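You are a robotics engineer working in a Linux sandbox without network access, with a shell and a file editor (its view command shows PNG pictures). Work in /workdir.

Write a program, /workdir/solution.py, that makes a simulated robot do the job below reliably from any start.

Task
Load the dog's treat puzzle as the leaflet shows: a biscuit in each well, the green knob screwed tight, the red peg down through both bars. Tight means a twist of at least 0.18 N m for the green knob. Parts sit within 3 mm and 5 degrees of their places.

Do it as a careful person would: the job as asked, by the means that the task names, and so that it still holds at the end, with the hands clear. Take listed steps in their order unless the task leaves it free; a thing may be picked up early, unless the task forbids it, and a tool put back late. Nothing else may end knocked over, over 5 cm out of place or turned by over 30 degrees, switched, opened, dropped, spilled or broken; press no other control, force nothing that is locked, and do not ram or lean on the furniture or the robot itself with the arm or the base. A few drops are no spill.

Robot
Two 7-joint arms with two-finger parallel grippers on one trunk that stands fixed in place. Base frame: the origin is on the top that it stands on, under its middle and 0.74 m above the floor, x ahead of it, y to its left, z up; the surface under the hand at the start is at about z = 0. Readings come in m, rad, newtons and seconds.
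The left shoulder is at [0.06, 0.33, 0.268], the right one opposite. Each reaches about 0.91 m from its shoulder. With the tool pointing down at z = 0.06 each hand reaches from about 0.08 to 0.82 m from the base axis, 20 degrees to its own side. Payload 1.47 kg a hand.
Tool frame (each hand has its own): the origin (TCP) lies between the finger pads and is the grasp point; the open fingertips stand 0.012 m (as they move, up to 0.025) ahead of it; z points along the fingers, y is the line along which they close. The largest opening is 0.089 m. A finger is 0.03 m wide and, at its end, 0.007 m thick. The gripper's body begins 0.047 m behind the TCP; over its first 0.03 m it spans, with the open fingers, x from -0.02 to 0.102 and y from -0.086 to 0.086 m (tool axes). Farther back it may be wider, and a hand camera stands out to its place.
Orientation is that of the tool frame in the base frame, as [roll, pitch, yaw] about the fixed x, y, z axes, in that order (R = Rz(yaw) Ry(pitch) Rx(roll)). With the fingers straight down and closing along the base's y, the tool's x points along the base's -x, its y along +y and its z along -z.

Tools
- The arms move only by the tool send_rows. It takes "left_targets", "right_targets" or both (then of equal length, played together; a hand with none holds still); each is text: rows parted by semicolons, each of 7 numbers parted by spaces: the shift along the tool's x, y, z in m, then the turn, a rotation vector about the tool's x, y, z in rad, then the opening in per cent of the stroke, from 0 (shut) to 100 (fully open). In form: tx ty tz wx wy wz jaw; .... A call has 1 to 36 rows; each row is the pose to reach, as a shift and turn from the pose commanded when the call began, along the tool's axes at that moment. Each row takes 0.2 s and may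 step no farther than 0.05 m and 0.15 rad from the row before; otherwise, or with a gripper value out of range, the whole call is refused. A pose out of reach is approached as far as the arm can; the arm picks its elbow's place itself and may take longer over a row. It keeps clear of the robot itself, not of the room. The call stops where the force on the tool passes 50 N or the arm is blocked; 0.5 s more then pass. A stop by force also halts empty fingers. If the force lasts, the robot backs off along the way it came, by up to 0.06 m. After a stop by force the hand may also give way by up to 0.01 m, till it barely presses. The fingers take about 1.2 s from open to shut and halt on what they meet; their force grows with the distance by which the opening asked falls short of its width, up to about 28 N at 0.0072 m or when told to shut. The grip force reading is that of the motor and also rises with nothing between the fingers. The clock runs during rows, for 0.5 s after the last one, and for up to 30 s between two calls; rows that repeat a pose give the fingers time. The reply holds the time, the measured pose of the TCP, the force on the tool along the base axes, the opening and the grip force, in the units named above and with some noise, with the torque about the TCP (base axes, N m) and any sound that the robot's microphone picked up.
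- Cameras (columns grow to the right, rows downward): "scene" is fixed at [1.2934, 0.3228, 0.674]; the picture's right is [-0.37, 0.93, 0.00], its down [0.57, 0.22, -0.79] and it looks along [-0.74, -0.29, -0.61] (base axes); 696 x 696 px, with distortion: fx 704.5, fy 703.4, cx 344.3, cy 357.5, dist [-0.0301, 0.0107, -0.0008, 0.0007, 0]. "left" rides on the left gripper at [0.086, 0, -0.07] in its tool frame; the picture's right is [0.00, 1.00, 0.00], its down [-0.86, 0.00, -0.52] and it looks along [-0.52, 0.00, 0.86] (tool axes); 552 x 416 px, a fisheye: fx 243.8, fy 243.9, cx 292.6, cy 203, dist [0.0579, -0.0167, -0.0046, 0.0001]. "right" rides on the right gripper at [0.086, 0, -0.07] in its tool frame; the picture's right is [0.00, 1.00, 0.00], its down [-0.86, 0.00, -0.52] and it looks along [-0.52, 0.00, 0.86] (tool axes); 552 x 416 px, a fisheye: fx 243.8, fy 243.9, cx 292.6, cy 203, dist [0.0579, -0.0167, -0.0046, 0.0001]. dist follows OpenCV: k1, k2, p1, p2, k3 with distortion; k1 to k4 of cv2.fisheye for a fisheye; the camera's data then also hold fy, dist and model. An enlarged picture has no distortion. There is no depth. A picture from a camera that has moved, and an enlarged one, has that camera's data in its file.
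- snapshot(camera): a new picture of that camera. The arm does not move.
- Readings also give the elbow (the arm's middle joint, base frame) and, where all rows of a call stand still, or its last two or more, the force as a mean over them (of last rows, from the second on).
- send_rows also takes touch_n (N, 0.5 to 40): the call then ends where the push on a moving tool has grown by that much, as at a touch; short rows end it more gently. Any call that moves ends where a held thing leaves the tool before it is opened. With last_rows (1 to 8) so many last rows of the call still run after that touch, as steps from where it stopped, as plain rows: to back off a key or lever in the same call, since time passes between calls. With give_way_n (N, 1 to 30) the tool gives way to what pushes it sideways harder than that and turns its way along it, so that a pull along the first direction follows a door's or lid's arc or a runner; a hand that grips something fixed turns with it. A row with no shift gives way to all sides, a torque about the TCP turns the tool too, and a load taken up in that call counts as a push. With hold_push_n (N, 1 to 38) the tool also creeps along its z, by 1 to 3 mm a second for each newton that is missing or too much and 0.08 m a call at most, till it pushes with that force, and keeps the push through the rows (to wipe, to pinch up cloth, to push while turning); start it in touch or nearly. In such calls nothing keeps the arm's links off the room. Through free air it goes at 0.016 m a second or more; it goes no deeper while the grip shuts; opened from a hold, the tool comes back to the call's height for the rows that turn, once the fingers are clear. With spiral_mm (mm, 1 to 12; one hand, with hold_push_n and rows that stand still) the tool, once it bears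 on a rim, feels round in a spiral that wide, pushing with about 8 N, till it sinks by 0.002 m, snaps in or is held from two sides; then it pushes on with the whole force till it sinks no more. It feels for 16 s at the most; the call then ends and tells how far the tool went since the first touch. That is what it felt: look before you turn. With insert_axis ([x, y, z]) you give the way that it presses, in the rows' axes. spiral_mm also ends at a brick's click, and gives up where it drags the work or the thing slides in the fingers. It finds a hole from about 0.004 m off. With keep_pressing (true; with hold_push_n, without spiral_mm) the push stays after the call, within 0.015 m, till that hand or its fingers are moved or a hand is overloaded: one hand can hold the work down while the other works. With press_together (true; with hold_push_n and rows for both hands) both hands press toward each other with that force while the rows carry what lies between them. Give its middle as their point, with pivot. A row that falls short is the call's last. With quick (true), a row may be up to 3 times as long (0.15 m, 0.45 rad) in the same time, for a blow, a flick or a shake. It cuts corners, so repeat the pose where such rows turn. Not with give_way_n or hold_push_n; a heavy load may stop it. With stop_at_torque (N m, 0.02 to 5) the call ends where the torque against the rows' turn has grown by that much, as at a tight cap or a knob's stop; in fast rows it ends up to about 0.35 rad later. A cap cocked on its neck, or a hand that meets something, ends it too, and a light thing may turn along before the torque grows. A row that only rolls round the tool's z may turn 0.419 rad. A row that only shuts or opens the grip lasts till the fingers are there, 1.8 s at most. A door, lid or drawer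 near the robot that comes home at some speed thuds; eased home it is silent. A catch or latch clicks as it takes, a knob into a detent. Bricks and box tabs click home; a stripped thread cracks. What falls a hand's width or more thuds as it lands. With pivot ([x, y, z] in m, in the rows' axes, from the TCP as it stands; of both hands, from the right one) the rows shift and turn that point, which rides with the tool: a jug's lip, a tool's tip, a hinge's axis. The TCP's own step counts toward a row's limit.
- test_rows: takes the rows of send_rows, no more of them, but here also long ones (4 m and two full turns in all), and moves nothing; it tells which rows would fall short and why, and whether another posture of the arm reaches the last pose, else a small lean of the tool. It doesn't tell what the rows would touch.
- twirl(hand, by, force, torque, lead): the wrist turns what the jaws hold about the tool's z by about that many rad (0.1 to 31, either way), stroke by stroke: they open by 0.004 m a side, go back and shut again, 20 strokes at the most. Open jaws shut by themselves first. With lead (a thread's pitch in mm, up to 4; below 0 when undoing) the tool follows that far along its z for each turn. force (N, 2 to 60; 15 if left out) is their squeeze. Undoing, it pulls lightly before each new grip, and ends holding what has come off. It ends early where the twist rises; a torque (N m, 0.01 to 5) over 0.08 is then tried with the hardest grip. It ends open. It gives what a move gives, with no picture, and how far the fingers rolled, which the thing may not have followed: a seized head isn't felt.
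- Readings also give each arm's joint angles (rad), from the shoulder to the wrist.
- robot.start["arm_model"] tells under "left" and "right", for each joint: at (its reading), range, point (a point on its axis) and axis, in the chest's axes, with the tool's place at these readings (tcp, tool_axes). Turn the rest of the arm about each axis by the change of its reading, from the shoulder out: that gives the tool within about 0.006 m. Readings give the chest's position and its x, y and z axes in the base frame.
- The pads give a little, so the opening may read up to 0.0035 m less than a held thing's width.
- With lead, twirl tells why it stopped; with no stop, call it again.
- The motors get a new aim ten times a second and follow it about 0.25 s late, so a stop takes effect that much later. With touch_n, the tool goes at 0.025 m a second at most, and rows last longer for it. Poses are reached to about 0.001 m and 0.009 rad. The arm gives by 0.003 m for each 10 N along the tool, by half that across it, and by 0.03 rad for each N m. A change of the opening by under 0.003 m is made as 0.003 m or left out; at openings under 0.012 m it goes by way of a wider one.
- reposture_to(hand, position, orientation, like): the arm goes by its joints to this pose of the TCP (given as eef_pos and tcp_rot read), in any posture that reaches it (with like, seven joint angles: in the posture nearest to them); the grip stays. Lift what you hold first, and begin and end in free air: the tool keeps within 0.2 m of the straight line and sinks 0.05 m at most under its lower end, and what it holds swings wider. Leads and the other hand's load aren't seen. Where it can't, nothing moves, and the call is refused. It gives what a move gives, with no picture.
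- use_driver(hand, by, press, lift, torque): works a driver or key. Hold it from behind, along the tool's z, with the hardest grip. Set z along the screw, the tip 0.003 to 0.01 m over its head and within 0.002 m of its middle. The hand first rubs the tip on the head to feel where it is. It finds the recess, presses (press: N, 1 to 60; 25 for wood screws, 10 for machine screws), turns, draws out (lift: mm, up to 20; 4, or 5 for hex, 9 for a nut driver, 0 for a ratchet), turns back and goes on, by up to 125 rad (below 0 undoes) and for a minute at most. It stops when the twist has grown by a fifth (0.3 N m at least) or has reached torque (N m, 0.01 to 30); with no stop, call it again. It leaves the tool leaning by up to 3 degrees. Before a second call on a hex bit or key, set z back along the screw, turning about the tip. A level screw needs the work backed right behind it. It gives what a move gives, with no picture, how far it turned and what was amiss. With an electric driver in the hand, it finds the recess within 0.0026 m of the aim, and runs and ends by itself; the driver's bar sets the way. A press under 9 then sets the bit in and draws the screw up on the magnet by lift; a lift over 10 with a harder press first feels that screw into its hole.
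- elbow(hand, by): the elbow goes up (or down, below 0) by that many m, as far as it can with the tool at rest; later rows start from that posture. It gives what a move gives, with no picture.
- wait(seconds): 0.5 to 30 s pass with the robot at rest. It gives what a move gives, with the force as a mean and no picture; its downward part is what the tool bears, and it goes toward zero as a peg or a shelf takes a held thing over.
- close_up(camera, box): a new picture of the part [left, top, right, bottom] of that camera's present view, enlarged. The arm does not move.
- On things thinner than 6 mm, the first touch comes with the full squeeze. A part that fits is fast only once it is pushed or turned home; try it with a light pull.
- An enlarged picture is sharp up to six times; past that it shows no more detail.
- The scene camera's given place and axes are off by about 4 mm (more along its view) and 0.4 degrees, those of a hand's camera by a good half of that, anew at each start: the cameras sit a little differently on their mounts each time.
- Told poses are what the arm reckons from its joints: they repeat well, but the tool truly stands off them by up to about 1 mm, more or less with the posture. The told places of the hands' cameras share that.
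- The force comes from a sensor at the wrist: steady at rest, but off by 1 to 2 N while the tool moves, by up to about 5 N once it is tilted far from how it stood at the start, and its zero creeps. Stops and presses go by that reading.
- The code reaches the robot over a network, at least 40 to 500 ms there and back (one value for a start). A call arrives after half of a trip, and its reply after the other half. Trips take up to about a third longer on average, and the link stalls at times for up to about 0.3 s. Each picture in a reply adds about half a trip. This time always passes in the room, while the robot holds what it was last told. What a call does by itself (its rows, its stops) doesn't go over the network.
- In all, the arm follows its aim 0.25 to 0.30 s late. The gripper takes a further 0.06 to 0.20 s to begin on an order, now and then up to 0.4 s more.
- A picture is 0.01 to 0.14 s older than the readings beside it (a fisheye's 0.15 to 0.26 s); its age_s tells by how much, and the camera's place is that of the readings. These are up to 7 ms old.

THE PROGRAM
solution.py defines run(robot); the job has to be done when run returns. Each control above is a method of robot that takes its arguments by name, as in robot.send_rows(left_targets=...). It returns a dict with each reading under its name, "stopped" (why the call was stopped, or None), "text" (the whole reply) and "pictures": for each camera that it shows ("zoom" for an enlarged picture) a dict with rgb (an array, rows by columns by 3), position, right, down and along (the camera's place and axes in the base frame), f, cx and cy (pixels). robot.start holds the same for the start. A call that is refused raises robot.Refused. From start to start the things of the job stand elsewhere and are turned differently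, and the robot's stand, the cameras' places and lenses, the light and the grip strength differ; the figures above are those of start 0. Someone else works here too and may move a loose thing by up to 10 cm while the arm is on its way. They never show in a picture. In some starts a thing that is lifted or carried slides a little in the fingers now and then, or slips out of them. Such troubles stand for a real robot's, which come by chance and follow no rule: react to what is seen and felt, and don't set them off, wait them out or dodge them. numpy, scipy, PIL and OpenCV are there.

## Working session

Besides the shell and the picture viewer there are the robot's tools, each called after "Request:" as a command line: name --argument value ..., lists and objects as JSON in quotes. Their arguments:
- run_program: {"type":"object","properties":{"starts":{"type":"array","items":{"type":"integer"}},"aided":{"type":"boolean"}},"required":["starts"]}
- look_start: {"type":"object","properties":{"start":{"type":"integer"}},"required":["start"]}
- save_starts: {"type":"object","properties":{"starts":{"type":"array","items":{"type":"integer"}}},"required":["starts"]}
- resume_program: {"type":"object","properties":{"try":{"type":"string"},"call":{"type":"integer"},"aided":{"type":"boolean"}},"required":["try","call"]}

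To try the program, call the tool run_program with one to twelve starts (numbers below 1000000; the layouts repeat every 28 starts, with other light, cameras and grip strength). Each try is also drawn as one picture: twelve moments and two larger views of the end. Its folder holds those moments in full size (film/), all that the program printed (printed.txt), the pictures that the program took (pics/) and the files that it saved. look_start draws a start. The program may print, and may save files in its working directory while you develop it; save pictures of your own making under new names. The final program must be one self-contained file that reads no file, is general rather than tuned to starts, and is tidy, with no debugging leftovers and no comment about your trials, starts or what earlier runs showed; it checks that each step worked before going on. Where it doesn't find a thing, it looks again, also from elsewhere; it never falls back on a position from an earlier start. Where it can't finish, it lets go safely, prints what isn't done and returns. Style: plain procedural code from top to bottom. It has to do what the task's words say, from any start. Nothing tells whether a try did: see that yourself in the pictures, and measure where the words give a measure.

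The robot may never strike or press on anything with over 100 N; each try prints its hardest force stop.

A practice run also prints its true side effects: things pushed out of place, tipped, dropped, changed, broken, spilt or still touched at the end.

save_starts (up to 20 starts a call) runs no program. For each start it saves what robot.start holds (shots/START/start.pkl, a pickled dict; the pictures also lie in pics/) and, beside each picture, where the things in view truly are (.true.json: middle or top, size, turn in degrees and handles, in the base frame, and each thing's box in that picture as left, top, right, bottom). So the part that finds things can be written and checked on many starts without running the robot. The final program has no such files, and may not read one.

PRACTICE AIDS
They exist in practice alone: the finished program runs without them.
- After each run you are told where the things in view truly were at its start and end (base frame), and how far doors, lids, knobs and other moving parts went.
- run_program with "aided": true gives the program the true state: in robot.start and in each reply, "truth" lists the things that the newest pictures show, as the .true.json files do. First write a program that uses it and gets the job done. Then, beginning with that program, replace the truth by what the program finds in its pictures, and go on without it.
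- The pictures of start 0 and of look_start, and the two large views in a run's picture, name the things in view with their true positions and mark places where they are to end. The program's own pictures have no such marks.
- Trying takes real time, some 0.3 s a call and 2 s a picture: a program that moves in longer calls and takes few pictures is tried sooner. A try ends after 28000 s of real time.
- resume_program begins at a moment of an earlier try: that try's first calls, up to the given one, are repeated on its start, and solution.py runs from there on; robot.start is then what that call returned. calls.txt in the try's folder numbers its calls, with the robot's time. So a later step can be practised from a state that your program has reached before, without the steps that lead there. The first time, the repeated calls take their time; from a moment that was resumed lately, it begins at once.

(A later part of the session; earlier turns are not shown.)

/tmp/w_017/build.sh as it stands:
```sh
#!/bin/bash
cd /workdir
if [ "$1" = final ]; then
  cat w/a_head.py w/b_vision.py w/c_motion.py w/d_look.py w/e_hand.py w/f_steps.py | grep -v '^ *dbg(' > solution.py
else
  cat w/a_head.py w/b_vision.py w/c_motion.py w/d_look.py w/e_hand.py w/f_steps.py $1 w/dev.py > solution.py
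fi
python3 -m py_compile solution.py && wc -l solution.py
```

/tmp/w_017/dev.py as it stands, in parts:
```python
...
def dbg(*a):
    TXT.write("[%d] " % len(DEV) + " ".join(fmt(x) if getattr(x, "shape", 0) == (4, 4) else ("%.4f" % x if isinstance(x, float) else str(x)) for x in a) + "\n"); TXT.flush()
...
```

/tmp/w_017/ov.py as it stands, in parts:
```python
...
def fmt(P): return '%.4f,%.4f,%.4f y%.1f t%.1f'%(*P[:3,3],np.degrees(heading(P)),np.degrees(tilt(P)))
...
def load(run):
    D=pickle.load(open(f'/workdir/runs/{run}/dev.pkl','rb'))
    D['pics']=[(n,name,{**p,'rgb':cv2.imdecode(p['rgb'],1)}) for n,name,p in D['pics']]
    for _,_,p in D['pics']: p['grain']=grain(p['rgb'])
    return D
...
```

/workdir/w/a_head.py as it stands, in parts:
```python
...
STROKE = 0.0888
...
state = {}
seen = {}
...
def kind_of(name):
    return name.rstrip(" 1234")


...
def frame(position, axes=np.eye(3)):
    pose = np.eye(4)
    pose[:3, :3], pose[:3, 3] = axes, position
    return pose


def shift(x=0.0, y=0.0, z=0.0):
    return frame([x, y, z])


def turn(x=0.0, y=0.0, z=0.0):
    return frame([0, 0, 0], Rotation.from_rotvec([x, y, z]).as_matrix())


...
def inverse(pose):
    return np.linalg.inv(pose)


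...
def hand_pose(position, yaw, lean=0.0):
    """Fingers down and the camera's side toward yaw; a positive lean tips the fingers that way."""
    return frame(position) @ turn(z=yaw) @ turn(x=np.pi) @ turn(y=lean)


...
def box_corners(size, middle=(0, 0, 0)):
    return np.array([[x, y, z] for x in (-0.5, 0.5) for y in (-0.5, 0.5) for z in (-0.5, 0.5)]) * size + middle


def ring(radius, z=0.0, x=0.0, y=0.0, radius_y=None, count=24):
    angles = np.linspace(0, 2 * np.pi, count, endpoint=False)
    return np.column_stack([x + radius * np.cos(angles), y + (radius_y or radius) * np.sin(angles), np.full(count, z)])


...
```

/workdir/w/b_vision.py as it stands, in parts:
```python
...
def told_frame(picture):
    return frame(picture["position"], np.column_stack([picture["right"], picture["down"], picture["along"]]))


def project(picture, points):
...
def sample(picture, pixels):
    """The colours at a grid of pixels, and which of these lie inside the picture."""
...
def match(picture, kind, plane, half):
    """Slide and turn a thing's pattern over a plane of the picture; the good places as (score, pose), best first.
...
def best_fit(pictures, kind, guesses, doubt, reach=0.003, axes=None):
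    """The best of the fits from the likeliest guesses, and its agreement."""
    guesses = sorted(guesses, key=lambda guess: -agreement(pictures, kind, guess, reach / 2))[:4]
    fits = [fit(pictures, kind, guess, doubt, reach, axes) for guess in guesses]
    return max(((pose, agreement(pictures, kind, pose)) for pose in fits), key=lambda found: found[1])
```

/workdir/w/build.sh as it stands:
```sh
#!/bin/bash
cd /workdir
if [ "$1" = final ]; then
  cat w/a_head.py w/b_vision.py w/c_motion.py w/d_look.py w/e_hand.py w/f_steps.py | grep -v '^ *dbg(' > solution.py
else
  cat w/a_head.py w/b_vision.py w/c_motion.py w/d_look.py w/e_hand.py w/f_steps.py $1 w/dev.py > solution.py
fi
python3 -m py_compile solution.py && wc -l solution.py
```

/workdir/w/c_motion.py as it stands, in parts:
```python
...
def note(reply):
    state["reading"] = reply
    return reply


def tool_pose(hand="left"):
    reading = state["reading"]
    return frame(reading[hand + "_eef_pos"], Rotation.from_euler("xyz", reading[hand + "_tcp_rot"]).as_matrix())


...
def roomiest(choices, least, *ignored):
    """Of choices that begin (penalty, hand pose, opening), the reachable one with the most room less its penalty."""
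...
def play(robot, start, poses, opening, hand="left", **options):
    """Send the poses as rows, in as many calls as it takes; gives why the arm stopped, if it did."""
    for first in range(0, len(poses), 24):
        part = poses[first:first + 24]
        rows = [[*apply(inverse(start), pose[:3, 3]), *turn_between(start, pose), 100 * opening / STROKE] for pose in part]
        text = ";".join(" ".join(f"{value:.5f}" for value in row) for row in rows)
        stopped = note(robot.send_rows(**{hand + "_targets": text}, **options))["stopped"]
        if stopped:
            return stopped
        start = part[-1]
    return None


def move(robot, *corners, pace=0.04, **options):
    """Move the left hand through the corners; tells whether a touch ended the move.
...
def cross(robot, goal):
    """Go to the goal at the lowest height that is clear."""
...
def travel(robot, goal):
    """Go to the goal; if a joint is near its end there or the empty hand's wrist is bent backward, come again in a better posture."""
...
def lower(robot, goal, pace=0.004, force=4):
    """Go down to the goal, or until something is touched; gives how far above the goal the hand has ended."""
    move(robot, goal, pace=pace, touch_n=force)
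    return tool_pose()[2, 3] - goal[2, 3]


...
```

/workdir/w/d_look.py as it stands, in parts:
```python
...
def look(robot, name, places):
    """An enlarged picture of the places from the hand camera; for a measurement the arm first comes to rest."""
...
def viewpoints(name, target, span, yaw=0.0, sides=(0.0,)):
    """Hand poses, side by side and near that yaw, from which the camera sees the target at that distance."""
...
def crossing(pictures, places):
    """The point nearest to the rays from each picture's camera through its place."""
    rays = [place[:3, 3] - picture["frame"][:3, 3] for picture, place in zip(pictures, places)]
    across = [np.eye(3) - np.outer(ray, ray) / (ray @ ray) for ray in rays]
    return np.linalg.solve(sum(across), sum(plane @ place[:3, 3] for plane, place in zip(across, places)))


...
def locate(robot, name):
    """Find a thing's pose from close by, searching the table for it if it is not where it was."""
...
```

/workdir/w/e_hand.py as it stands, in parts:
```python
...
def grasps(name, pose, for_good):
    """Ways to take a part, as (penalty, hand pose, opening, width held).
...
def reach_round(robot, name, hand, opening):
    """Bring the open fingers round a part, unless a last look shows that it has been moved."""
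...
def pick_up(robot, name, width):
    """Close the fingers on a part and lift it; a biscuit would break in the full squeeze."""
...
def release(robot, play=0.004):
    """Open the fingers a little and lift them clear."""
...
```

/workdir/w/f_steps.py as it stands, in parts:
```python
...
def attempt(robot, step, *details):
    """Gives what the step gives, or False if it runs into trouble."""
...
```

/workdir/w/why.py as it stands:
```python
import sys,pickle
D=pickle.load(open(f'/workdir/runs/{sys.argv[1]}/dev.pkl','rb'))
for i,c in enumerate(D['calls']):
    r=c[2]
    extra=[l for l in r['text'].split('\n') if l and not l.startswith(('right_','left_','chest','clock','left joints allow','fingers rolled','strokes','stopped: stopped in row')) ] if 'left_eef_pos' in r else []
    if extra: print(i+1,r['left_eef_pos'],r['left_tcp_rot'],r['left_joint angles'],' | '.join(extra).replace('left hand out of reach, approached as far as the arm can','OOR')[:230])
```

```bash
cd /workdir; python3 - <<'E'
import glob,json,cv2,numpy as np
out=[]
for s in (25,4,7):
    fs=sorted(glob.glob(f'runs/020_start{s}/pics/*_scene.png'))
    n=int(fs[1].split('/')[-1][:3])
    z=glob.glob(f'runs/020_start{s}/pics/{n+1:03d}_zoom.png')
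    im=cv2.imread(z[0]); out.append(cv2.resize(im,(400,400)))
row2=[]
for s in (6,9,7):
    fs=sorted(glob.glob(f'runs/020_start{s}/pics/*_left.png'))
    print(s,[f.split('/')[-1] for f in fs])
    fs=sorted(glob.glob(f'runs/020_start{s}/pics/*_scene.png'))
    im=cv2.imread(fs[-1]); row2.append(cv2.resize(im[220:480,200:460],(400,400)))
cv2.imwrite('w/m.png',np.vstack([np.hstack(out),np.hstack(row2)]))
E
```

```text
6 ['000_left.png', '010_left.png', '070_left.png', '091_left.png', '183_left.png', '202_left.png', '242_left.png']
9 ['000_left.png', '009_left.png', '116_left.png', '136_left.png', '155_left.png', '174_left.png', '193_left.png', '233_left.png']
7 ['000_left.png', '010_left.png', '068_left.png', '089_left.png', '109_left.png', '151_left.png', '171_left.png', '244_left.png']
```

View /workdir/w/m.png

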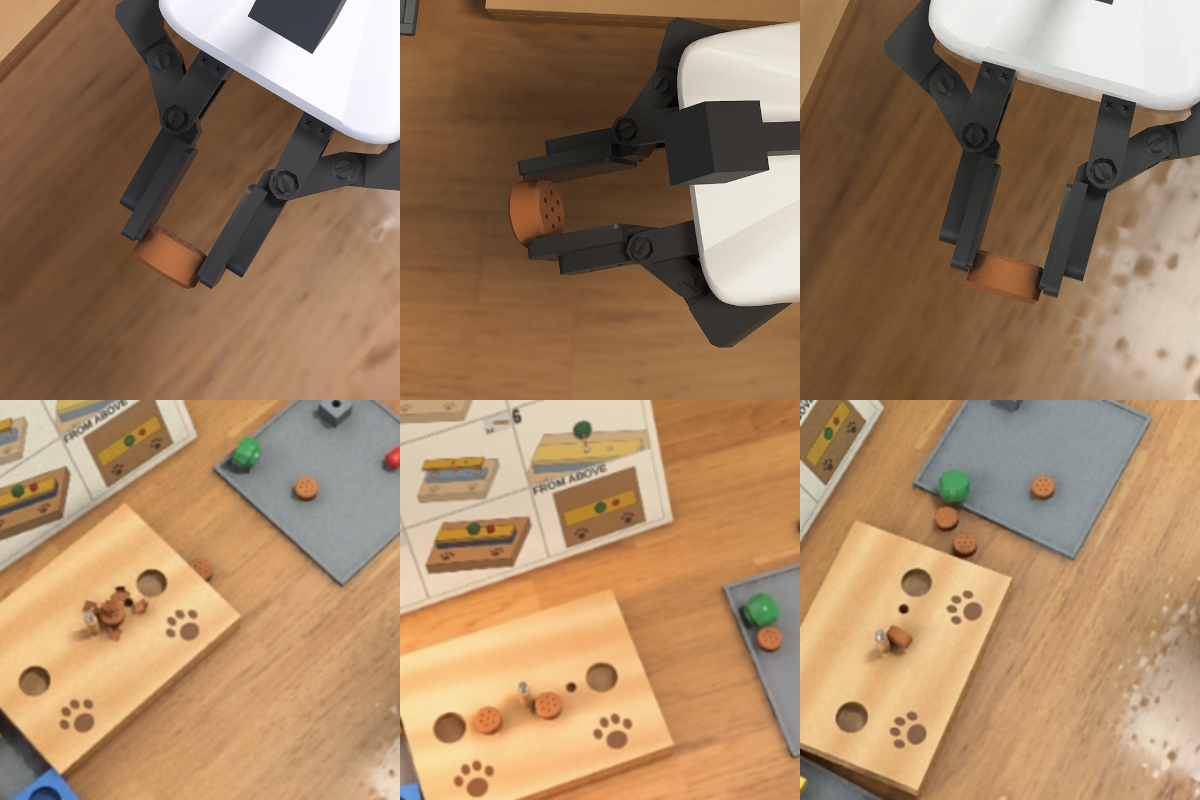

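```bash
cd /workdir; cat > w/x6.py <<'E'
def run(robot):
    note(robot.start)
    lens = robot.start["pictures"]["left"]
    seen.clear()
    state.update(aim=tool_pose(), opening=STROKE, held=None, grip=np.eye(4), filled=[], mounted=[], missed=[], tight=False,
                 peg_tried=False, lens=lens, mount=inverse(tool_pose()) @ told_frame(lens), correction=np.eye(4))
    attempt(robot, survey)
    import random
    rnd = random.Random(int(lens["f"] * 1000))
    def tip(robot, name, x, y):
        locate(robot, name)
        way = roomiest([w for w in grasps(name, seen[name], False) if w[1][2, 0] < -0.4], 0.0003, name) or roomiest(grasps(name, seen[name], False), 0.0003, name)
        reach_round(robot, name, *way[1:3]); pick_up(robot, name, way[3])
        hand = hand_pose([x, y, 0.04], rnd.uniform(-0.6, 0.6), rnd.choice((1.0, 1.15)))
        if name == "biscuit 2" or rnd.random() < 0.3:
            hand = hand_pose([x, y, 0.075], rnd.uniform(-0.3, 0.3), 1.65)
        travel(robot, shift(z=0.06) @ hand)
        if hand[2, 3] < 0.05: lower(robot, shift(z=-0.02) @ hand, 0.003, 2.5)
        else: move(robot, hand)
        release(robot, 0.008)
        seen.pop(name)
        travel(robot, hand_pose([x, y, 0.2], 0))
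        r = robot.snapshot(camera="left")
        T = [t for t in r["truth"] if kind_of(name) in t["name"] and "board" not in t["name"]]
        t = min(T, key=lambda t: np.hypot(t["centre"][0] - x, t["centre"][1] - y))
        dbg("TIP", name, t)
        for yaw in (0, 1.2):
            for pose in viewpoints(name, np.array(t["centre"]), 0.18, yaw, (-0.036, 0.036)):
                travel(robot, pose)
                look(robot, name, t["centre"] + box_corners([0.09, 0.09, 0.02]))
        seen[name] = frame(t["centre"]) @ shift(z=0.012)
    for name, x, y in (("knob", 0.66, 0.22), ("biscuit 1", 0.62, 0.32), ("biscuit 2", 0.56, 0.2)):
        attempt(robot, tip, name, x, y)
    for pose in viewpoints("table", [0.56, 0.2, 0.02], 0.34):
        travel(robot, pose); look(robot, "table", ring(0.17, 0.02, 0.56, 0.2))
E
w/build.sh w/x6.py
```

```text
1322 solution.py
```

Request:
run_program --starts '[11,16,18,19]' --aided true

```text
start 11: the program ran to its end; ended at 209 s after 121 calls; force stops 0; side effects: none; picture: runs/021_start11/film.png
truly, at the start (base frame, m): treat puzzle base middle [0.572, 0.001, 0.042], turned -179.0 degrees; blue bar middle [0.855, 0.065, 0.024], turned 180.0 degrees; yellow bar middle [0.82, -0.037, 0.02], turned 172.0 degrees; dog biscuit middle [0.264, 0.087, 0.013], turned -2.0 degrees; dog biscuit middle [0.329, -0.145, 0.007], turned 45.0 degrees; dog biscuit middle [0.28, 0.256, 0.007], turned 120.0 degrees; dog biscuit middle [0.25, 0.023, 0.013], turned -110.0 degrees; red peg middle [0.292, -0.023, 0.014], turned -7.0 degrees; green knob middle [0.345, -0.04, 0.019], turned 180.0 degrees; coffee maker water tank middle [0.552, -0.49, 0.277], turned 90.0 degrees; treat puzzle leaflet middle [0.659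, -0.256, 0.133], turned -177.0 degrees; coffee maker brew button middle [0.625, -0.46, 0.372], slid to -0.0 (shut 0.0, open 0.003); capsule coffee maker socket switch middle [0.398, -0.554, 0.309], turned to 9.0 degrees (shut -9.0, open 9.0); biscuit board middle [0.31, 0.02, 0.014], turned 180.0 degrees; capsule coffee maker cord middle [0.44, -0.543, 0.189]; capsule coffee maker plug middle [0.406, -0.58, 0.275], turned 90.0 degrees
truly, at the end (base frame, m): treat puzzle base middle [0.572, 0.001, 0.042], turned -179.0 degrees; blue bar middle [0.855, 0.065, 0.024], turned 180.0 degrees; yellow bar middle [0.82, -0.037, 0.02], turned 172.0 degrees; dog biscuit middle [0.331, 0.048, 0.013], turned -60.0 degrees; dog biscuit middle [0.329, -0.145, 0.007], turned 45.0 degrees; dog biscuit middle [0.28, 0.256, 0.007], turned 120.0 degrees; dog biscuit middle [0.351, -0.009, 0.013], turned -180.0 degrees; red peg middle [0.289, -0.022, 0.014], turned -7.0 degrees; green knob middle [0.65, 0.218, 0.013], turned 9.0 degrees; capsule coffee maker socket switch middle [0.398, -0.554, 0.309], turned to 9.0 degrees (shut -9.0, open 9.0); capsule coffee maker plug middle [0.406, -0.58, 0.275], turned 90.0 degrees; capsule coffee maker cord middle [0.44, -0.543, 0.189]; biscuit board middle [0.31, 0.02, 0.014], turned 180.0 degrees; bar board middle [0.855, 0.02, 0.007], turned 180.0 degrees
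truly, parts that move: coffee maker brew button slides from 0 (shut) to 3 (open) mm: -0 at the start, -0 to -0 on the way, -0 at the end; capsule coffee maker socket switch turns from -9 (shut) to 9 (open) degrees: 9 at the start, 9 to 9 on the way, 9 at the end
Trouble: it found no way there; nothing moved
Trouble: the arm stopped: stopped in row 2 (left hand): the arm was blocked (hand on something outside); the commanded pose is now the measured one

start 16: the program ran to its end; ended at 199 s after 123 calls; force stops 0; side effects: none; picture: runs/021_start16/film.png
truly, at the start (base frame, m): treat puzzle base middle [0.573, 0.01, 0.042], turned -178.0 degrees; blue bar middle [0.849, 0.065, 0.024], turned -177.0 degrees; yellow bar middle [0.854, -0.025, 0.02], turned -177.0 degrees; dog biscuit middle [0.37, 0.08, 0.013], turned 180.0 degrees; dog biscuit middle [0.128, 0.008, 0.007], turned -62.0 degrees; dog biscuit middle [0.194, 0.039, 0.007], turned -52.0 degrees; dog biscuit middle [0.37, 0.02, 0.013], turned 180.0 degrees; red peg middle [0.26, -0.035, 0.039], turned 180.0 degrees; green knob middle [0.312, -0.03, 0.019], turned 30.0 degrees; treat puzzle leaflet middle [0.629, -0.276, 0.133], turned 180.0 degrees; coffee maker water tank middle [0.552, -0.49, 0.277], turned 90.0 degrees; capsule coffee maker cord middle [0.44, -0.543, 0.189]; capsule coffee maker socket switch middle [0.398, -0.554, 0.309], turned to 9.0 degrees (shut -9.0, open 9.0); capsule coffee maker middle [0.65, -0.49, 0.285], turned 90.0 degrees; capsule coffee maker plug middle [0.406, -0.58, 0.275], turned 90.0 degrees; biscuit board middle [0.31, 0.02, 0.014], turned 180.0 degrees
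truly, at the end (base frame, m): treat puzzle base middle [0.576, 0.101, 0.042], turned -163.0 degrees; blue bar middle [0.849, 0.065, 0.024], turned -177.0 degrees; yellow bar middle [0.854, -0.025, 0.02], turned -177.0 degrees; dog biscuit middle [0.327, 0.046, 0.013], turned -149.0 degrees; dog biscuit middle [0.128, 0.008, 0.007], turned -62.0 degrees; dog biscuit middle [0.194, 0.039, 0.007], turned -52.0 degrees; dog biscuit middle [0.676, 0.315, 0.007], turned 159.0 degrees; red peg middle [0.26, -0.035, 0.039], turned 180.0 degrees; green knob middle [0.742, 0.213, 0.017], turned 55.0 degrees; capsule coffee maker socket switch middle [0.398, -0.554, 0.309], turned to 9.0 degrees (shut -9.0, open 9.0); capsule coffee maker plug middle [0.406, -0.58, 0.275], turned 90.0 degrees; capsule coffee maker cord middle [0.44, -0.543, 0.189]; biscuit board middle [0.31, 0.02, 0.014], turned 180.0 degrees; bar board middle [0.852, 0.02, 0.007], turned -177.0 degrees
truly, parts that move: capsule coffee maker socket switch turns from -9 (shut) to 9 (open) degrees: 9 at the start, 9 to 9 on the way, 9 at the end
Trouble: the arm stopped: stopped in row 2 (left hand): the arm was blocked (hand on something outside); the commanded pose is now the measured one

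start 18: the program ran to its end; ended at 195 s after 106 calls; force stops 0; side effects: tp biscuit broken; picture: runs/021_start18/film.png
truly, at the start (base frame, m): treat puzzle base middle [0.577, 0.012, 0.042], turned -179.0 degrees; blue bar middle [0.841, 0.052, 0.024], turned -179.0 degrees; yellow bar middle [0.842, -0.038, 0.02], turned -179.0 degrees; dog biscuit middle [0.355, -0.125, 0.007], turned -95.0 degrees; dog biscuit middle [0.163, -0.087, 0.007], turned 18.0 degrees; dog biscuit middle [0.159, 0.007, 0.007], turned 129.0 degrees; dog biscuit middle [0.37, 0.02, 0.013], turned 180.0 degrees; red peg middle [0.293, -0.018, 0.014], turned -119.0 degrees; green knob middle [0.346, -0.024, 0.019], turned 93.0 degrees; treat puzzle leaflet middle [0.623, -0.244, 0.133], turned -177.0 degrees; coffee maker water tank middle [0.552, -0.49, 0.277], turned 90.0 degrees; biscuit board middle [0.31, 0.02, 0.014], turned 180.0 degrees; capsule coffee maker cord middle [0.44, -0.543, 0.189]; capsule coffee maker middle [0.65, -0.49, 0.285], turned 90.0 degrees; coffee maker power button middle [0.625, -0.52, 0.372], slid to -0.0 (shut 0.0, open 0.003); coffee maker lid middle [0.721, -0.49, 0.399], turned to -0.0 degrees (shut 0.0, open 85.0)
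truly, at the end (base frame, m): treat puzzle base middle [0.577, 0.012, 0.042], turned -179.0 degrees; blue bar middle [0.841, 0.052, 0.024], turned -179.0 degrees; yellow bar middle [0.842, -0.038, 0.02], turned -179.0 degrees; dog biscuit middle [10.844, 1.649, -60.738], turned -102.0 degrees; dog biscuit middle [0.163, -0.087, 0.007], turned 18.0 degrees; dog biscuit middle [0.159, 0.007, 0.007], turned 129.0 degrees; dog biscuit middle [0.384, -0.029, 0.013], turned 180.0 degrees; red peg middle [0.296, -0.013, 0.014], turned -117.0 degrees; green knob middle [0.668, 0.221, 0.013], turned 109.0 degrees; capsule coffee maker cord middle [0.44, -0.543, 0.189]; biscuit board middle [0.31, 0.02, 0.014], turned 180.0 degrees; bar board middle [0.842, 0.007, 0.007], turned -179.0 degrees
truly, parts that move: coffee maker power button slides from 0 (shut) to 3 (open) mm: -0 at the start, -0 to -0 on the way, -0 at the end; coffee maker lid turns from 0 (shut) to 85 (open) degrees: -0 at the start, -0 to -0 on the way, -0 at the end
Trouble: the fingers miss the biscuit
Trouble: the arm stopped: stopped in row 2 (left hand): the arm was blocked (hand on something outside); the commanded pose is now the measured one
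While backing off: the arm stopped: stopped in row 13 (left hand): the held thing left the tool; the commanded pose is now the measured one

start 19: the program ran to its end; ended at 143 s after 97 calls; force stops 0; side effects: none; picture: runs/021_start19/film.png
truly, at the start (base frame, m): treat puzzle base middle [0.57, 0.02, 0.042], turned 180.0 degrees; blue bar middle [0.853, 0.053, 0.024], turned 174.0 degrees; yellow bar middle [0.844, -0.036, 0.02], turned 174.0 degrees; dog biscuit middle [0.172, -0.155, 0.007], turned 84.0 degrees; dog biscuit middle [0.144, -0.023, 0.007], turned 143.0 degrees; dog biscuit middle [0.127, 0.09, 0.007], turned -120.0 degrees; dog biscuit middle [0.246, 0.033, 0.013], turned 126.0 degrees; red peg middle [0.291, -0.048, 0.014], turned 139.0 degrees; green knob middle [0.345, -0.04, 0.019], turned 180.0 degrees; treat puzzle leaflet middle [0.596, -0.24, 0.133], turned -175.0 degrees; coffee maker water tank middle [0.552, -0.49, 0.277], turned 90.0 degrees; capsule coffee maker cord middle [0.44, -0.543, 0.189]; capsule coffee maker socket switch middle [0.398, -0.554, 0.309], turned to 9.0 degrees (shut -9.0, open 9.0); biscuit board middle [0.31, 0.02, 0.014], turned 180.0 degrees; capsule coffee maker plug middle [0.406, -0.58, 0.275], turned 90.0 degrees; capsule coffee maker middle [0.65, -0.49, 0.285], turned 90.0 degrees
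truly, at the end (base frame, m): treat puzzle base middle [0.57, 0.02, 0.042], turned 180.0 degrees; blue bar middle [0.853, 0.053, 0.024], turned 174.0 degrees; yellow bar middle [0.844, -0.036, 0.02], turned 174.0 degrees; dog biscuit middle [0.172, -0.155, 0.007], turned 84.0 degrees; dog biscuit middle [0.138, -0.023, 0.007], turned 143.0 degrees; dog biscuit middle [0.127, 0.09, 0.007], turned -120.0 degrees; dog biscuit middle [0.24, 0.033, 0.013], turned 129.0 degrees; red peg middle [0.286, -0.044, 0.014], turned 138.0 degrees; green knob middle [0.668, 0.221, 0.013], turned 18.0 degrees; capsule coffee maker socket switch middle [0.398, -0.554, 0.309], turned to 9.0 degrees (shut -9.0, open 9.0); capsule coffee maker plug middle [0.406, -0.58, 0.275], turned 90.0 degrees; capsule coffee maker cord middle [0.44, -0.543, 0.189]; biscuit board middle [0.31, 0.02, 0.014], turned 180.0 degrees; bar board middle [0.849, 0.009, 0.007], turned 174.0 degrees
truly, parts that move: capsule coffee maker socket switch turns from -9 (shut) to 9 (open) degrees: 9 at the start, 9 to 9 on the way, 9 at the end
Trouble: the arm stopped: stopped in row 4 (left hand): the held thing left the tool; the commanded pose is now the measured one
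Trouble: the arm stopped: stopped in row 5 (left hand): the held thing left the tool; the commanded pose is now the measured one
```

```bash
cd /workdir; grep -h "TIP" runs/021*/log.txt | cut -c1-200; for s in 18 19; do echo == $s; grep -v "look \|   wait\|scan\|measure \|calib\|close_up" runs/021_start$s/log.txt | awk -F'[][]' '$2>64' | sed 's/np.float64//g; s/send_rows//; s/J7.*[0-9] stopped/ stopped/' | cut -c1-190 | head -34; done; python3 w/why.py 021_start18 | cut -c1-250
```

```text
[57] TIP knob {'name': 'green knob', 'centre': [0.65, 0.218, 0.013], 'size': [0.034, 0.034, 0.025], 'yaw': 9.0, 'tilt': 180, 'foot_top_z': [0.0, 0.025]}
[52] TIP knob {'name': 'green knob', 'centre': [0.742, 0.213, 0.017], 'size': [0.034, 0.034, 0.025], 'yaw': 55.0, 'tilt': 90, 'foot_top_z': [-0.007, 0.041]}
[83] TIP biscuit 1 {'name': 'dog biscuit', 'centre': [0.676, 0.315, 0.007], 'size': [0.026, 0.026, 0.013], 'yaw': 159.0, 'tilt': 0, 'foot_top_z': [0.0, 0.013]}
[55] TIP knob {'name': 'green knob', 'centre': [0.668, 0.221, 0.013], 'size': [0.034, 0.034, 0.025], 'yaw': 109.0, 'tilt': 180, 'foot_top_z': [0.0, 0.025]}
[55] TIP knob {'name': 'green knob', 'centre': [0.668, 0.221, 0.013], 'size': [0.034, 0.034, 0.025], 'yaw': 18.0, 'tilt': 180, 'foot_top_z': [0.0, 0.025]}
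== 18
[65]     {} n2 118.4000 [0.6893, 0.1746, 0.116] [-3.14, 0.003, 1.198] F [0.6, -0.2, 0.3] gap 0.0504 0.0000 J7 1.5930  1.0s
[68]     {} n10 123.9000 [0.3333, 0.0572, 0.1174] [-3.14, -0.007, 0.004] F [0.2, -0.1, 0.1] gap 0.0504 0.2000 J7 0.6650  2.3s
[71]     {} n2 127.6000 [0.3348, -0.0149, 0.1183] [3.14, 0.0, -0.002] F [0.1, -0.4, 0.3] gap 0.0504 0.1000 J7 0.9860  1.1s
[73] locate biscuit 1 0.3699,0.0204,0.0189 y-30.6 t1.1 0.8451
[74]     {} n9 133.0000 [0.373, 0.0237, 0.0826] [-3.138, 0.499, 0.878] F [0.4, -0.2, 0.5] gap 0.0396 0.1000 J7 1.1360  2.3s
[76] still biscuit 1 0.3699,0.0203,0.0192 y-29.8 t1.1 0.8873 moved 0.0003
[77]     {} n1 136.5000 [0.3727, 0.0242, 0.0724] [-3.138, 0.497, 0.883] F [0.4, -0.1, 0.3] gap 0.0396 0.1000 J7 1.1400  1.2s
[78]     {'touch_n': 4} n9 139.3000 [0.3733, 0.0237, 0.0375] [-3.141, 0.506, 0.89] F [0.3, 0.0, 0.3] gap 0.0396 0.2000 J7 1.1360  1.9s
[79]     {} n1 140.8000 [0.3733, 0.0237, 0.0377] [-3.141, 0.506, 0.89] F [0.3, -0.1, 0.1] gap 0.0224 0.1000 J7 1.1360  1.0s
[80]     {} n1 142.3000 [0.3733, 0.0237, 0.0377] [-3.141, 0.506, 0.89] F [0.5, -0.3, 0.4] gap 0.0404 0.0000 J7 1.1360  1.3s
[80] TROUBLE the fingers miss the biscuit
[81]     {} n5 144.2000 [0.3723, 0.0238, 0.0971] [3.14, 0.504, 0.89] F [0.6, 0.0, -0.1] gap 0.0404 0.1000 J7 1.1210  1.4s
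[82]     {} n9 146.9000 [0.3193, -0.0874, 0.1187] [3.138, -0.004, 0.0] F [0.5, -0.6, 0.4] gap 0.0404 0.0000 J7 1.2530  2.0s
[85]     {} n2 150.7000 [0.3203, -0.1588, 0.1178] [-3.135, -0.004, 0.0] F [1.0, -0.2, 0.2] gap 0.0404 0.1000 J7 1.3840  1.3s
[87] locate biscuit 2 0.3545,-0.1246,0.0131 y-4.5 t0.7 0.8028
[88]     {} n9 156.2000 [0.3576, -0.1211, 0.0767] [3.138, 0.504, 0.871] F [0.1, 0.1, 0.6] gap 0.0404 0.0000 J7 1.6000  2.4s
[90] still biscuit 2 0.3546,-0.1244,0.0132 y-6.4 t0.7 0.8107 moved 0.0002
[91]     {} n1 159.7000 [0.3572, -0.1209, 0.0666] [-3.133, 0.497, 0.839] F [-0.1, -0.3, 0.4] gap 0.0404 0.1000 J7 1.5870  1.1s
[92]     {'touch_n': 4} n9 162.4000 [0.358, -0.1201, 0.0317] [3.138, 0.503, 0.834] F [0.4, 0.1, -0.2] gap 0.0404 0.0000 J7 1.5620  2.2s
[93]     {} n1 164.1000 [0.3576, -0.1201, 0.0319] [3.138, 0.503, 0.834] F [0.5, 0.0, 0.1] gap 0.0240 7.4000 J7 1.5620  1.7s
[94]     {} n5 166.0000 [0.3582, -0.1204, 0.0918] [3.138, 0.503, 0.834] F [0.2, 0.1, 0.3] gap 0.0240 7.9000 J7 1.5850  2.4s
[95]     {} n19 171.0000 [0.5591, 0.1984, 0.1371] [-0.017, -1.497, 2.887] F [0.5, 0.2, 0.1] gap 0.0240 6.7000 J7 1.0180  7.4s
[96]     {} n2 173.2000 [0.56, 0.2004, 0.128] [-0.157, -1.482, 3.032] F [0.6, -0.2, -0.3] gap 0.0240 7.4000  stopped in row 2 (left hand): the arm was blocked (hand on something outside); th
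[96] TROUBLE the arm stopped: stopped in row 2 (left hand): the arm was blocked (hand on something outside); the commanded pose is now the measured one
[97]     {} n5 175.1000 [0.5595, 0.2007, 0.1879] [-0.159, -1.482, 3.033] F [0.5, 0.5, 0.2] gap 0.0240 7.3000 J7 1.1680  2.4s
[99] held biscuit 2 0.8501 slid [ 0.54 -0.03 -1.8 ] swung [0.036 0.02  0.01 ]
[100]     {} n19 181.0000 [0.381, 0.1122, 0.1225] [2.56, -0.103, 0.557] F [0.4, -0.2, 0.4] gap 0.0216 0.1000  stopped in row 13 (left hand): the held thing left the tool; the commanded pose 
[100] TROUBLE in recover the arm stopped: stopped in row 13 (left hand): the held thing left the tool; the commanded pose is now the measured one
[101]     {} n5 182.9000 [0.381, 0.1124, 0.1832] [2.562, -0.103, 0.555] F [0.0, -0.2, 0.5] gap 0.0216 0.0000 J7 2.8100  3.1s
[102]     {} n7 185.4000 [0.5586, 0.1966, 0.2693] [3.115, -0.021, 0.024] F [0.5, -0.3, 0.1] gap 0.0216 0.1000 J7 3.0580  1.9s
[103]     {} n3 186.5000 [0.5592, 0.2056, 0.2768] [3.122, -0.028, 0.023] F [1.0, 0.0, 0.2] gap 0.0216 0.1000 J7 3.0420  0.8s
[104]    reposture_to {'hand': 'left', 'position': [0.58, 0.27, 0.33], 'orientation': [3.141592653589793, 0, 0], 'like': [-0.6, 0.55, 0.8, 1.6, -0.45, 1.4, 0.3]} n1 192.9000 [0.5794, 0.2702,
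[105]     {} n3 194.4000 [0.5695, 0.1999, 0.2761] [-3.14, 0.0, 0.0] F [0.5, -0.1, 0.3] gap 0.0216 0.1000 J7 0.4220  1.5s
== 19
[65]     {} n2 99.1000 [0.6887, 0.175, 0.1155] [3.138, 0.002, 1.195] F [0.2, -0.1, 0.1] gap 0.0496 0.0000 J7 1.5920  1.3s
[68]     {} n13 104.9000 [0.2094, 0.0666, 0.1197] [-3.141, 0.005, 0.007] F [0.2, 0.2, 0.3] gap 0.0496 0.0000 J7 0.6750  3.1s
[71]     {} n2 108.2000 [0.2088, -0.0037, 0.1194] [-3.142, 0.005, -0.002] F [0.2, 0.0, 0.1] gap 0.0496 0.0000 J7 0.8740  1.3s
[73] locate biscuit 1 0.2460,0.0321,0.0191 y-23.9 t0.3 0.8239
[74]     {} n5 112.5000 [0.2509, 0.0312, 0.0829] [-3.138, 0.497, 0.0] F [0.1, -0.1, 0.2] gap 0.0400 0.1000 J7 0.6390  1.9s
[76] still biscuit 1 0.2463,0.0323,0.0192 y-25.1 t0.3 0.8521 moved 0.0003
[77]     {} n1 115.8000 [0.2516, 0.0321, 0.0724] [-3.138, 0.497, -0.018] F [0.0, -0.2, -0.1] gap 0.0396 0.1000 J7 0.6390  1.2s
[78]     {'touch_n': 4} n9 118.2000 [0.2513, 0.0321, 0.0379] [3.14, 0.504, -0.019] F [0.1, -0.1, 0.2] gap 0.0396 0.1000 J7 0.6600  1.8s
[79]     {} n1 119.4000 [0.2511, 0.0322, 0.0377] [3.14, 0.504, -0.021] F [0.1, 0.0, 0.2] gap 0.0244 6.1000 J7 0.6600  1.3s
[80]     {} n5 120.7000 [0.2512, 0.0324, 0.0812] [3.138, 0.501, -0.021] F [0.3, -0.3, 0.2] gap 0.0216 0.1000  stopped in row 4 (left hand): the held thing left the tool; the commanded pose i
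[80] TROUBLE the arm stopped: stopped in row 4 (left hand): the held thing left the tool; the commanded pose is now the measured one
[81]     {} n5 122.3000 [0.2512, 0.0323, 0.1414] [3.138, 0.499, -0.019] F [0.3, -0.2, 0.2] gap 0.0216 0.1000 J7 0.5860  1.1s
[82]     {} n3 123.8000 [0.136, 0.0128, 0.1237] [3.141, 0.251, -0.005] F [0.5, -0.1, 0.2] gap 0.0216 0.0000 J7 0.7140  1.0s
[85]     {} n2 126.3000 [0.1369, -0.0604, 0.1241] [-3.135, 0.248, 0.005] F [0.1, -0.4, 0.1] gap 0.0216 0.0000 J7 1.0160  0.8s
[87] locate biscuit 2 0.1439,-0.0233,0.0130 y-6.7 t1.5 0.8803
[88]     {} n3 129.4000 [0.1485, -0.0233, 0.0756] [3.138, 0.501, -0.003] F [0.0, -0.2, 0.1] gap 0.0396 0.0000 J7 0.8380  1.2s
[90] still biscuit 2 0.1444,-0.0233,0.0131 y-7.2 t1.5 0.9296 moved 0.0005
[91]     {} n1 131.9000 [0.1495, -0.0235, 0.0663] [3.14, 0.499, -0.012] F [-0.2, 0.3, 0.3] gap 0.0396 0.1000 J7 0.8570  0.7s
[92]     {'touch_n': 4} n9 134.3000 [0.1487, -0.0237, 0.0317] [3.14, 0.501, -0.01] F [0.0, -0.5, 0.3] gap 0.0396 0.1000 J7 0.9040  1.8s
[93]     {} n1 135.5000 [0.1487, -0.0237, 0.0317] [3.14, 0.501, -0.01] F [-0.1, -0.5, 0.2] gap 0.0244 5.9000 J7 0.9060  1.5s
[94]     {} n5 137.4000 [0.1493, -0.0238, 0.0915] [3.14, 0.501, -0.01] F [0.0, -0.1, 0.2] gap 0.0216 0.0000  stopped in row 5 (left hand): the held thing left the tool; the commanded pose is
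[94] TROUBLE the arm stopped: stopped in row 5 (left hand): the held thing left the tool; the commanded pose is now the measured one
[95]     {} n5 139.1000 [0.1492, -0.0241, 0.1516] [3.14, 0.501, -0.01] F [0.3, -0.3, 0.0] gap 0.0216 0.1000 J7 0.7140  1.2s
[96]     {} n13 142.5000 [0.5698, 0.1991, 0.2769] [-3.141, 0.002, -0.005] F [-0.1, 0.1, 0.2] gap 0.0216 0.1000 J7 0.3470  2.5s
1 [0.3696, 0.1308, 0.3447] [3.142, 0.002, 3.141] [1.066, -0.41, -0.391, 2.073, -0.155, 1.452, -2.419] right joints allow a turn about the tool's z of: [6.283, -1.047]
96 [0.56, 0.2004, 0.128] [-0.157, -1.482, 3.032] [1.211, 1.492, -0.916, 2.431, 0.553, -1.616, 1.086] the left wrist leant on something, up to 75 N | hardest press of base, trunk or arm so far: 60 N | stops so far: 1 | stopped in row 2 (left hand): th
97 [0.5595, 0.2007, 0.1879] [-0.159, -1.482, 3.033] [1.3, 1.415, -1.098, 2.55, 0.408, -1.578, 1.168] hardest press of base, trunk or arm so far: 60 N | stops so far: 1
98 [0.5596, 0.2009, 0.1878] [-0.157, -1.482, 3.033] [1.3, 1.417, -1.098, 2.55, 0.41, -1.578, 1.168] hardest press of base, trunk or arm so far: 60 N | stops so far: 1
100 [0.381, 0.1122, 0.1225] [2.56, -0.103, 0.557] [1.976, 0.349, -1.834, 2.697, -1.548, -0.675, 2.473] heard: crash | hardest press of base, trunk or arm so far: 60 N | stops so far: 1 | stopped in row 13 (left hand): the held thing left the tool; th
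101 [0.381, 0.1124, 0.1832] [2.562, -0.103, 0.555] [2.094, 0.546, -2.037, 2.555, -1.792, -0.895, 2.81] hardest press of base, trunk or arm so far: 60 N | stops so far: 1
102 [0.5586, 0.1966, 0.2693] [3.115, -0.021, 0.024] [0.604, 0.909, -1.04, 0.855, -2.36, -1.653, 3.058] OOR: row 7 (row 7: joint 6, 7 at its end (1 is at the shoulder); short by 0.012 m and 0.035 rad) | hardest press of base, trunk or arm so far: 60 N
103 [0.5592, 0.2056, 0.2768] [3.122, -0.028, 0.023] [0.588, 0.904, -1.051, 0.845, -2.363, -1.663, 3.042] OOR: row 1 (row 1: joint 6, 7 at its end (1 is at the shoulder); short by 0.022 m and 0.017 rad) | hardest press of base, trunk or arm so far: 60
104 [0.5794, 0.2702, 0.3298] [3.141, -0.001, 0.0] [-0.695, 0.237, 0.934, 1.56, -0.192, 1.438, 0.25] hardest press of base, trunk or arm so far: 60 N | stops so far: 1
105 [0.5695, 0.1999, 0.2761] [-3.14, 0.0, 0.0] [-0.621, 0.278, 0.995, 1.696, -0.243, 1.3, 0.422] hardest press of base, trunk or arm so far: 60 N | stops so far: 1
```

```bash
cd /workdir; python3 - <<'E'
import sys; sys.argv=['x']; exec(open('w/ov.py').read().split("if __name__")[0])
out=[]
for run,lo,hi,nm in (('021_start16',52,66,'knob'),('021_start11',57,70,'knob'),('021_start16',83,97,'biscuit')):
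    D=load(run); P=[p for n,name,p in D['pics'] if nm in name and lo<n<hi][:4]
    out.append(np.hstack([cv2.resize(p['rgb'][p['rgb'].shape[0]//2-150:p['rgb'].shape[0]//2+150,126:426],(330,330)) for p in P]))
cv2.imwrite('w/m.png',np.vstack(out)[...,::-1])
E
```

```text
(no output)
```

View /workdir/w/m.png

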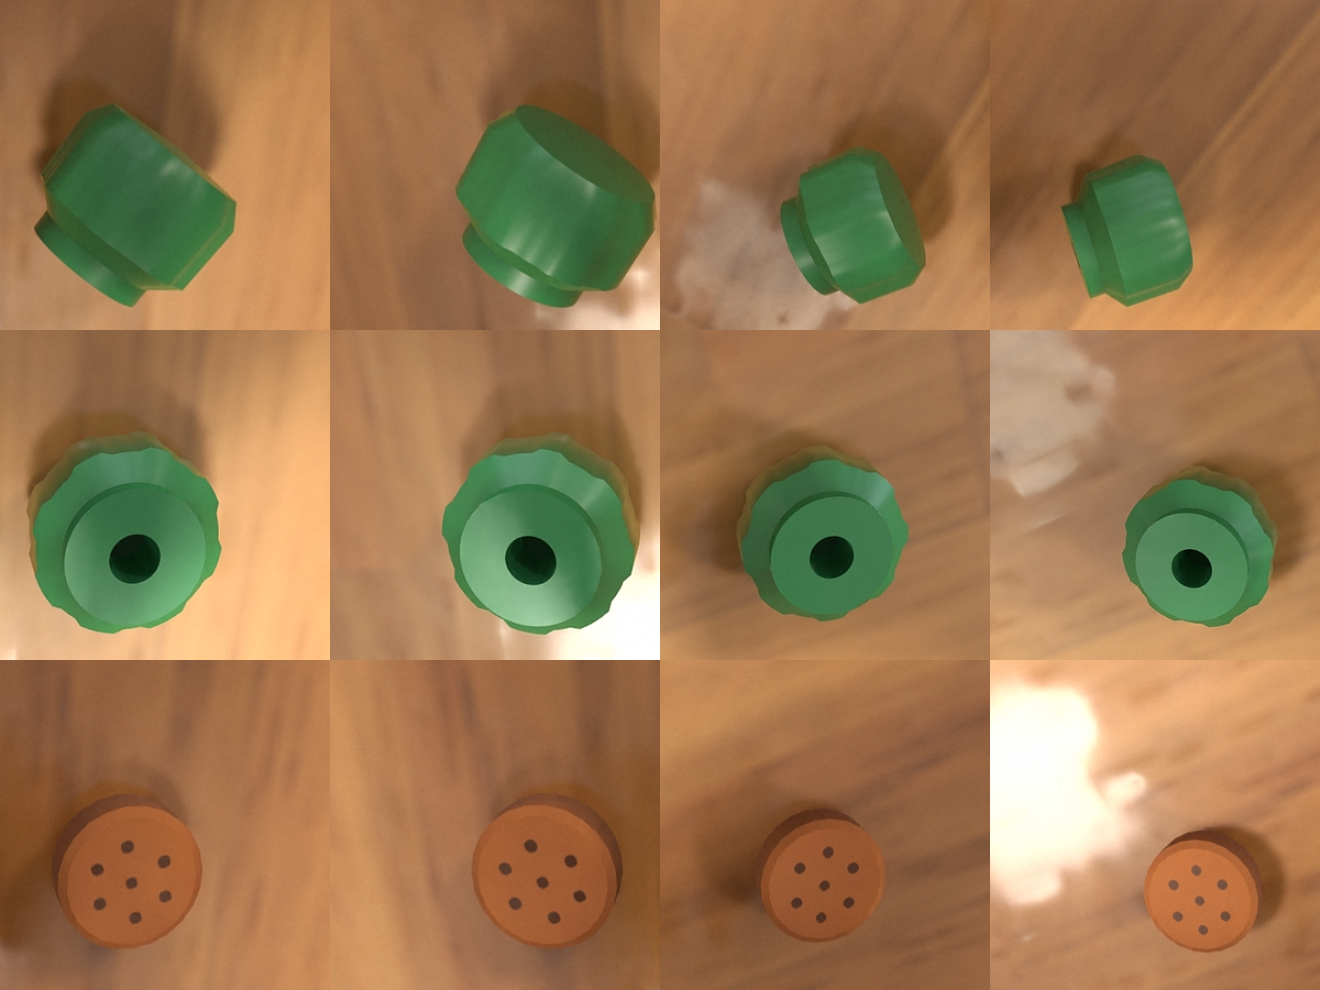

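```bash
cd /workdir; for s in 11 16 18 19; do grep -B6 "TIP knob" runs/021_start$s/log.txt | head -4 | sed 's/np.float64//g; s/send_rows//' | cut -c1-180; done; cat > /tmp/k.py <<'E'
import sys; sys.argv=['x']; exec(open('/workdir/w/ov.py').read().split("if __name__")[0])
D=load('021_start16'); P=[p for n,name,p in D['pics'] if 'knob' in name and 52<n<66][:4]
for p in P: p['cover']=p['screens']=p['cover'][:13]
c=crossing(P,[match(p,'knob',shift(0.742,0.213,0.02),0.03)[0][1] for p in P]); print(c)
G=[frame(c)@turn(z=y)@turn(y=np.pi/2)@shift(z=0.0115) for y in np.arange(0,6.28,0.15)]
pose,sh=best_fit(P,'knob',G,[.003,.003,.003,.1,.1,0],0.003); print(fmt(pose),sh)
# rectified side view
p=P[0]; ax=pose[:3,2]; v=p['frame'][:3,3]-pose[:3,3]; x=np.cross(ax,v); x/=np.linalg.norm(x)
print('view angle to axis',np.degrees(np.arccos(ax@v/np.linalg.norm(v))))
s=np.arange(-0.02,0.02,0.00005); t=np.arange(0.005,-0.03,-0.00005)
grid=pose[:3,3]+s[None,:,None]*x+t[:,None,None]*ax
im=np.ascontiguousarray(sample(p,project(p,grid))[0].astype(np.uint8))
for k in range(0,801,100): cv2.line(im,(k,0),(k,700),(255,255,255),1); cv2.line(im,(0,k),(800,k),(255,255,255),1)
cv2.imwrite('/workdir/w/m.png',im[...,::-1])
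E
python3 /tmp/k.py
```

```text
[51]     {} n5 80.0000 [0.3507, -0.0387, 0.1017] [3.14, 0.497, 0.175] F [0.1, 0.4, 0.4] gap 0.0336 28.0000 J7 1.0470  2.4s
[52]     {} n18 84.6000 [0.6602, 0.2192, 0.1339] [-0.009, -1.49, -2.906] F [0.3, 0.5, -0.5] gap 0.0336 27.9000 J7 2.8240  6.6s
[53]     {} n2 85.7000 [0.6601, 0.2199, 0.0751] [-0.005, -1.49, -2.91] F [0.3, 0.7, -0.5] gap 0.0336 27.8000 J7 2.8660  1.5s
[54]     {} n1 87.0000 [0.6598, 0.22, 0.0747] [-0.009, -1.492, -2.906] F [0.2, 0.5, -0.3] gap 0.0501 0.0000 J7 2.8660  1.6s
[46]     {} n5 76.3000 [0.3177, -0.0311, 0.1031] [-3.136, 0.503, 0.002] F [0.2, 0.0, -0.4] gap 0.0335 28.3000 J7 0.9480  2.5s
[47]     {} n18 80.8000 [0.6603, 0.2184, 0.1353] [0.016, -1.487, -2.932] F [-0.6, 0.5, -0.7] gap 0.0335 28.0000 J7 2.8000  7.4s
[48]     {} n2 82.0000 [0.6606, 0.2193, 0.0751] [0.002, -1.487, -2.916] F [-0.1, 0.6, -0.4] gap 0.0335 27.4000 J7 2.8380  1.8s
[49]     {} n1 83.3000 [0.6605, 0.2195, 0.075] [0.0, -1.487, -2.915] F [-0.1, 0.3, -0.2] gap 0.0497 0.1000 J7 2.8380  1.7s
[49]     {} n5 90.2000 [0.3513, -0.0239, 0.1018] [3.141, 0.499, 0.0] F [0.3, -0.4, -0.1] gap 0.0340 28.1000 J7 0.8920  2.6s
[50]     {} n18 95.0000 [0.6597, 0.2204, 0.1346] [-0.004, -1.494, -2.911] F [0.1, 0.3, -0.4] gap 0.0340 27.7000 J7 2.8240  7.2s
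[51]     {} n2 96.4000 [0.6602, 0.2199, 0.0748] [0.005, -1.492, -2.92] F [-0.3, 0.0, -0.2] gap 0.0340 27.6000 J7 2.8660  2.2s
[52]     {} n1 97.9000 [0.66, 0.2207, 0.0749] [-0.002, -1.492, -2.911] F [-0.1, 0.2, -0.2] gap 0.0504 0.1000 J7 2.8680  1.5s
[49]     {} n5 74.1000 [0.3503, -0.0393, 0.102] [-3.14, 0.501, 0.143] F [-0.1, -0.2, -0.9] gap 0.0336 27.8000 J7 1.0140  2.4s
[50]     {} n18 79.3000 [0.6593, 0.22, 0.1354] [0.049, -1.491, -2.964] F [0.2, 0.0, -0.2] gap 0.0336 28.3000 J7 2.8340  7.6s
[51]     {} n2 80.3000 [0.6605, 0.2201, 0.0755] [0.052, -1.487, -2.965] F [0.1, 0.3, 0.0] gap 0.0336 28.2000 J7 2.8780  1.7s
[52]     {} n1 81.5000 [0.6602, 0.2204, 0.075] [0.046, -1.489, -2.958] F [0.1, 0.2, 0.3] gap 0.0496 0.1000 J7 2.8780  1.2s
[0.74326881 0.21185733 0.02392929]
0.7525,0.2046,0.0178 y141.6 t89.8 0.6731879333512424
view angle to axis 88.40537914551845
```

View /workdir/w/m.png

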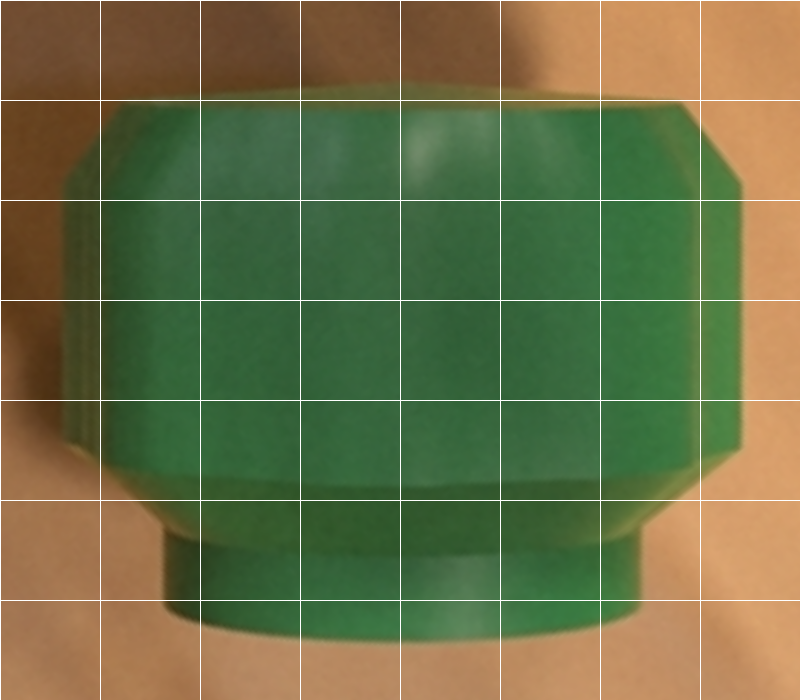

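```bash
cd /workdir; ls shots/12 shots/12/pics shots/40/pics; python3 - <<'E'
import cv2,numpy as np,glob,json
a=[cv2.imread(f'shots/{s}/pics/000_scene.png') for s in (12,40)]
cv2.imwrite('w/m.png',np.hstack(a))
for s in (12,40):
    for t in json.load(open(glob.glob(f'shots/{s}/pics/*scene.true.json')[0])):
        if 'leaf' in t['name'] or 'base' in t['name']: print(t)
E
```

```text
shots/12:
pics
start.pkl

shots/12/pics:
000_left.json
000_left.png
000_left.true.json
000_right.json
000_right.png
000_right.true.json
000_scene.json
000_scene.png
000_scene.true.json

shots/40/pics:
000_left.json
000_left.png
000_left.true.json
000_right.json
000_right.png
000_right.true.json
000_scene.json
000_scene.png
000_scene.true.jsonTraceback (most recent call last):
  File "<stdin>", line 6, in <module>
TypeError: string indices must be integers, not 'str'
```

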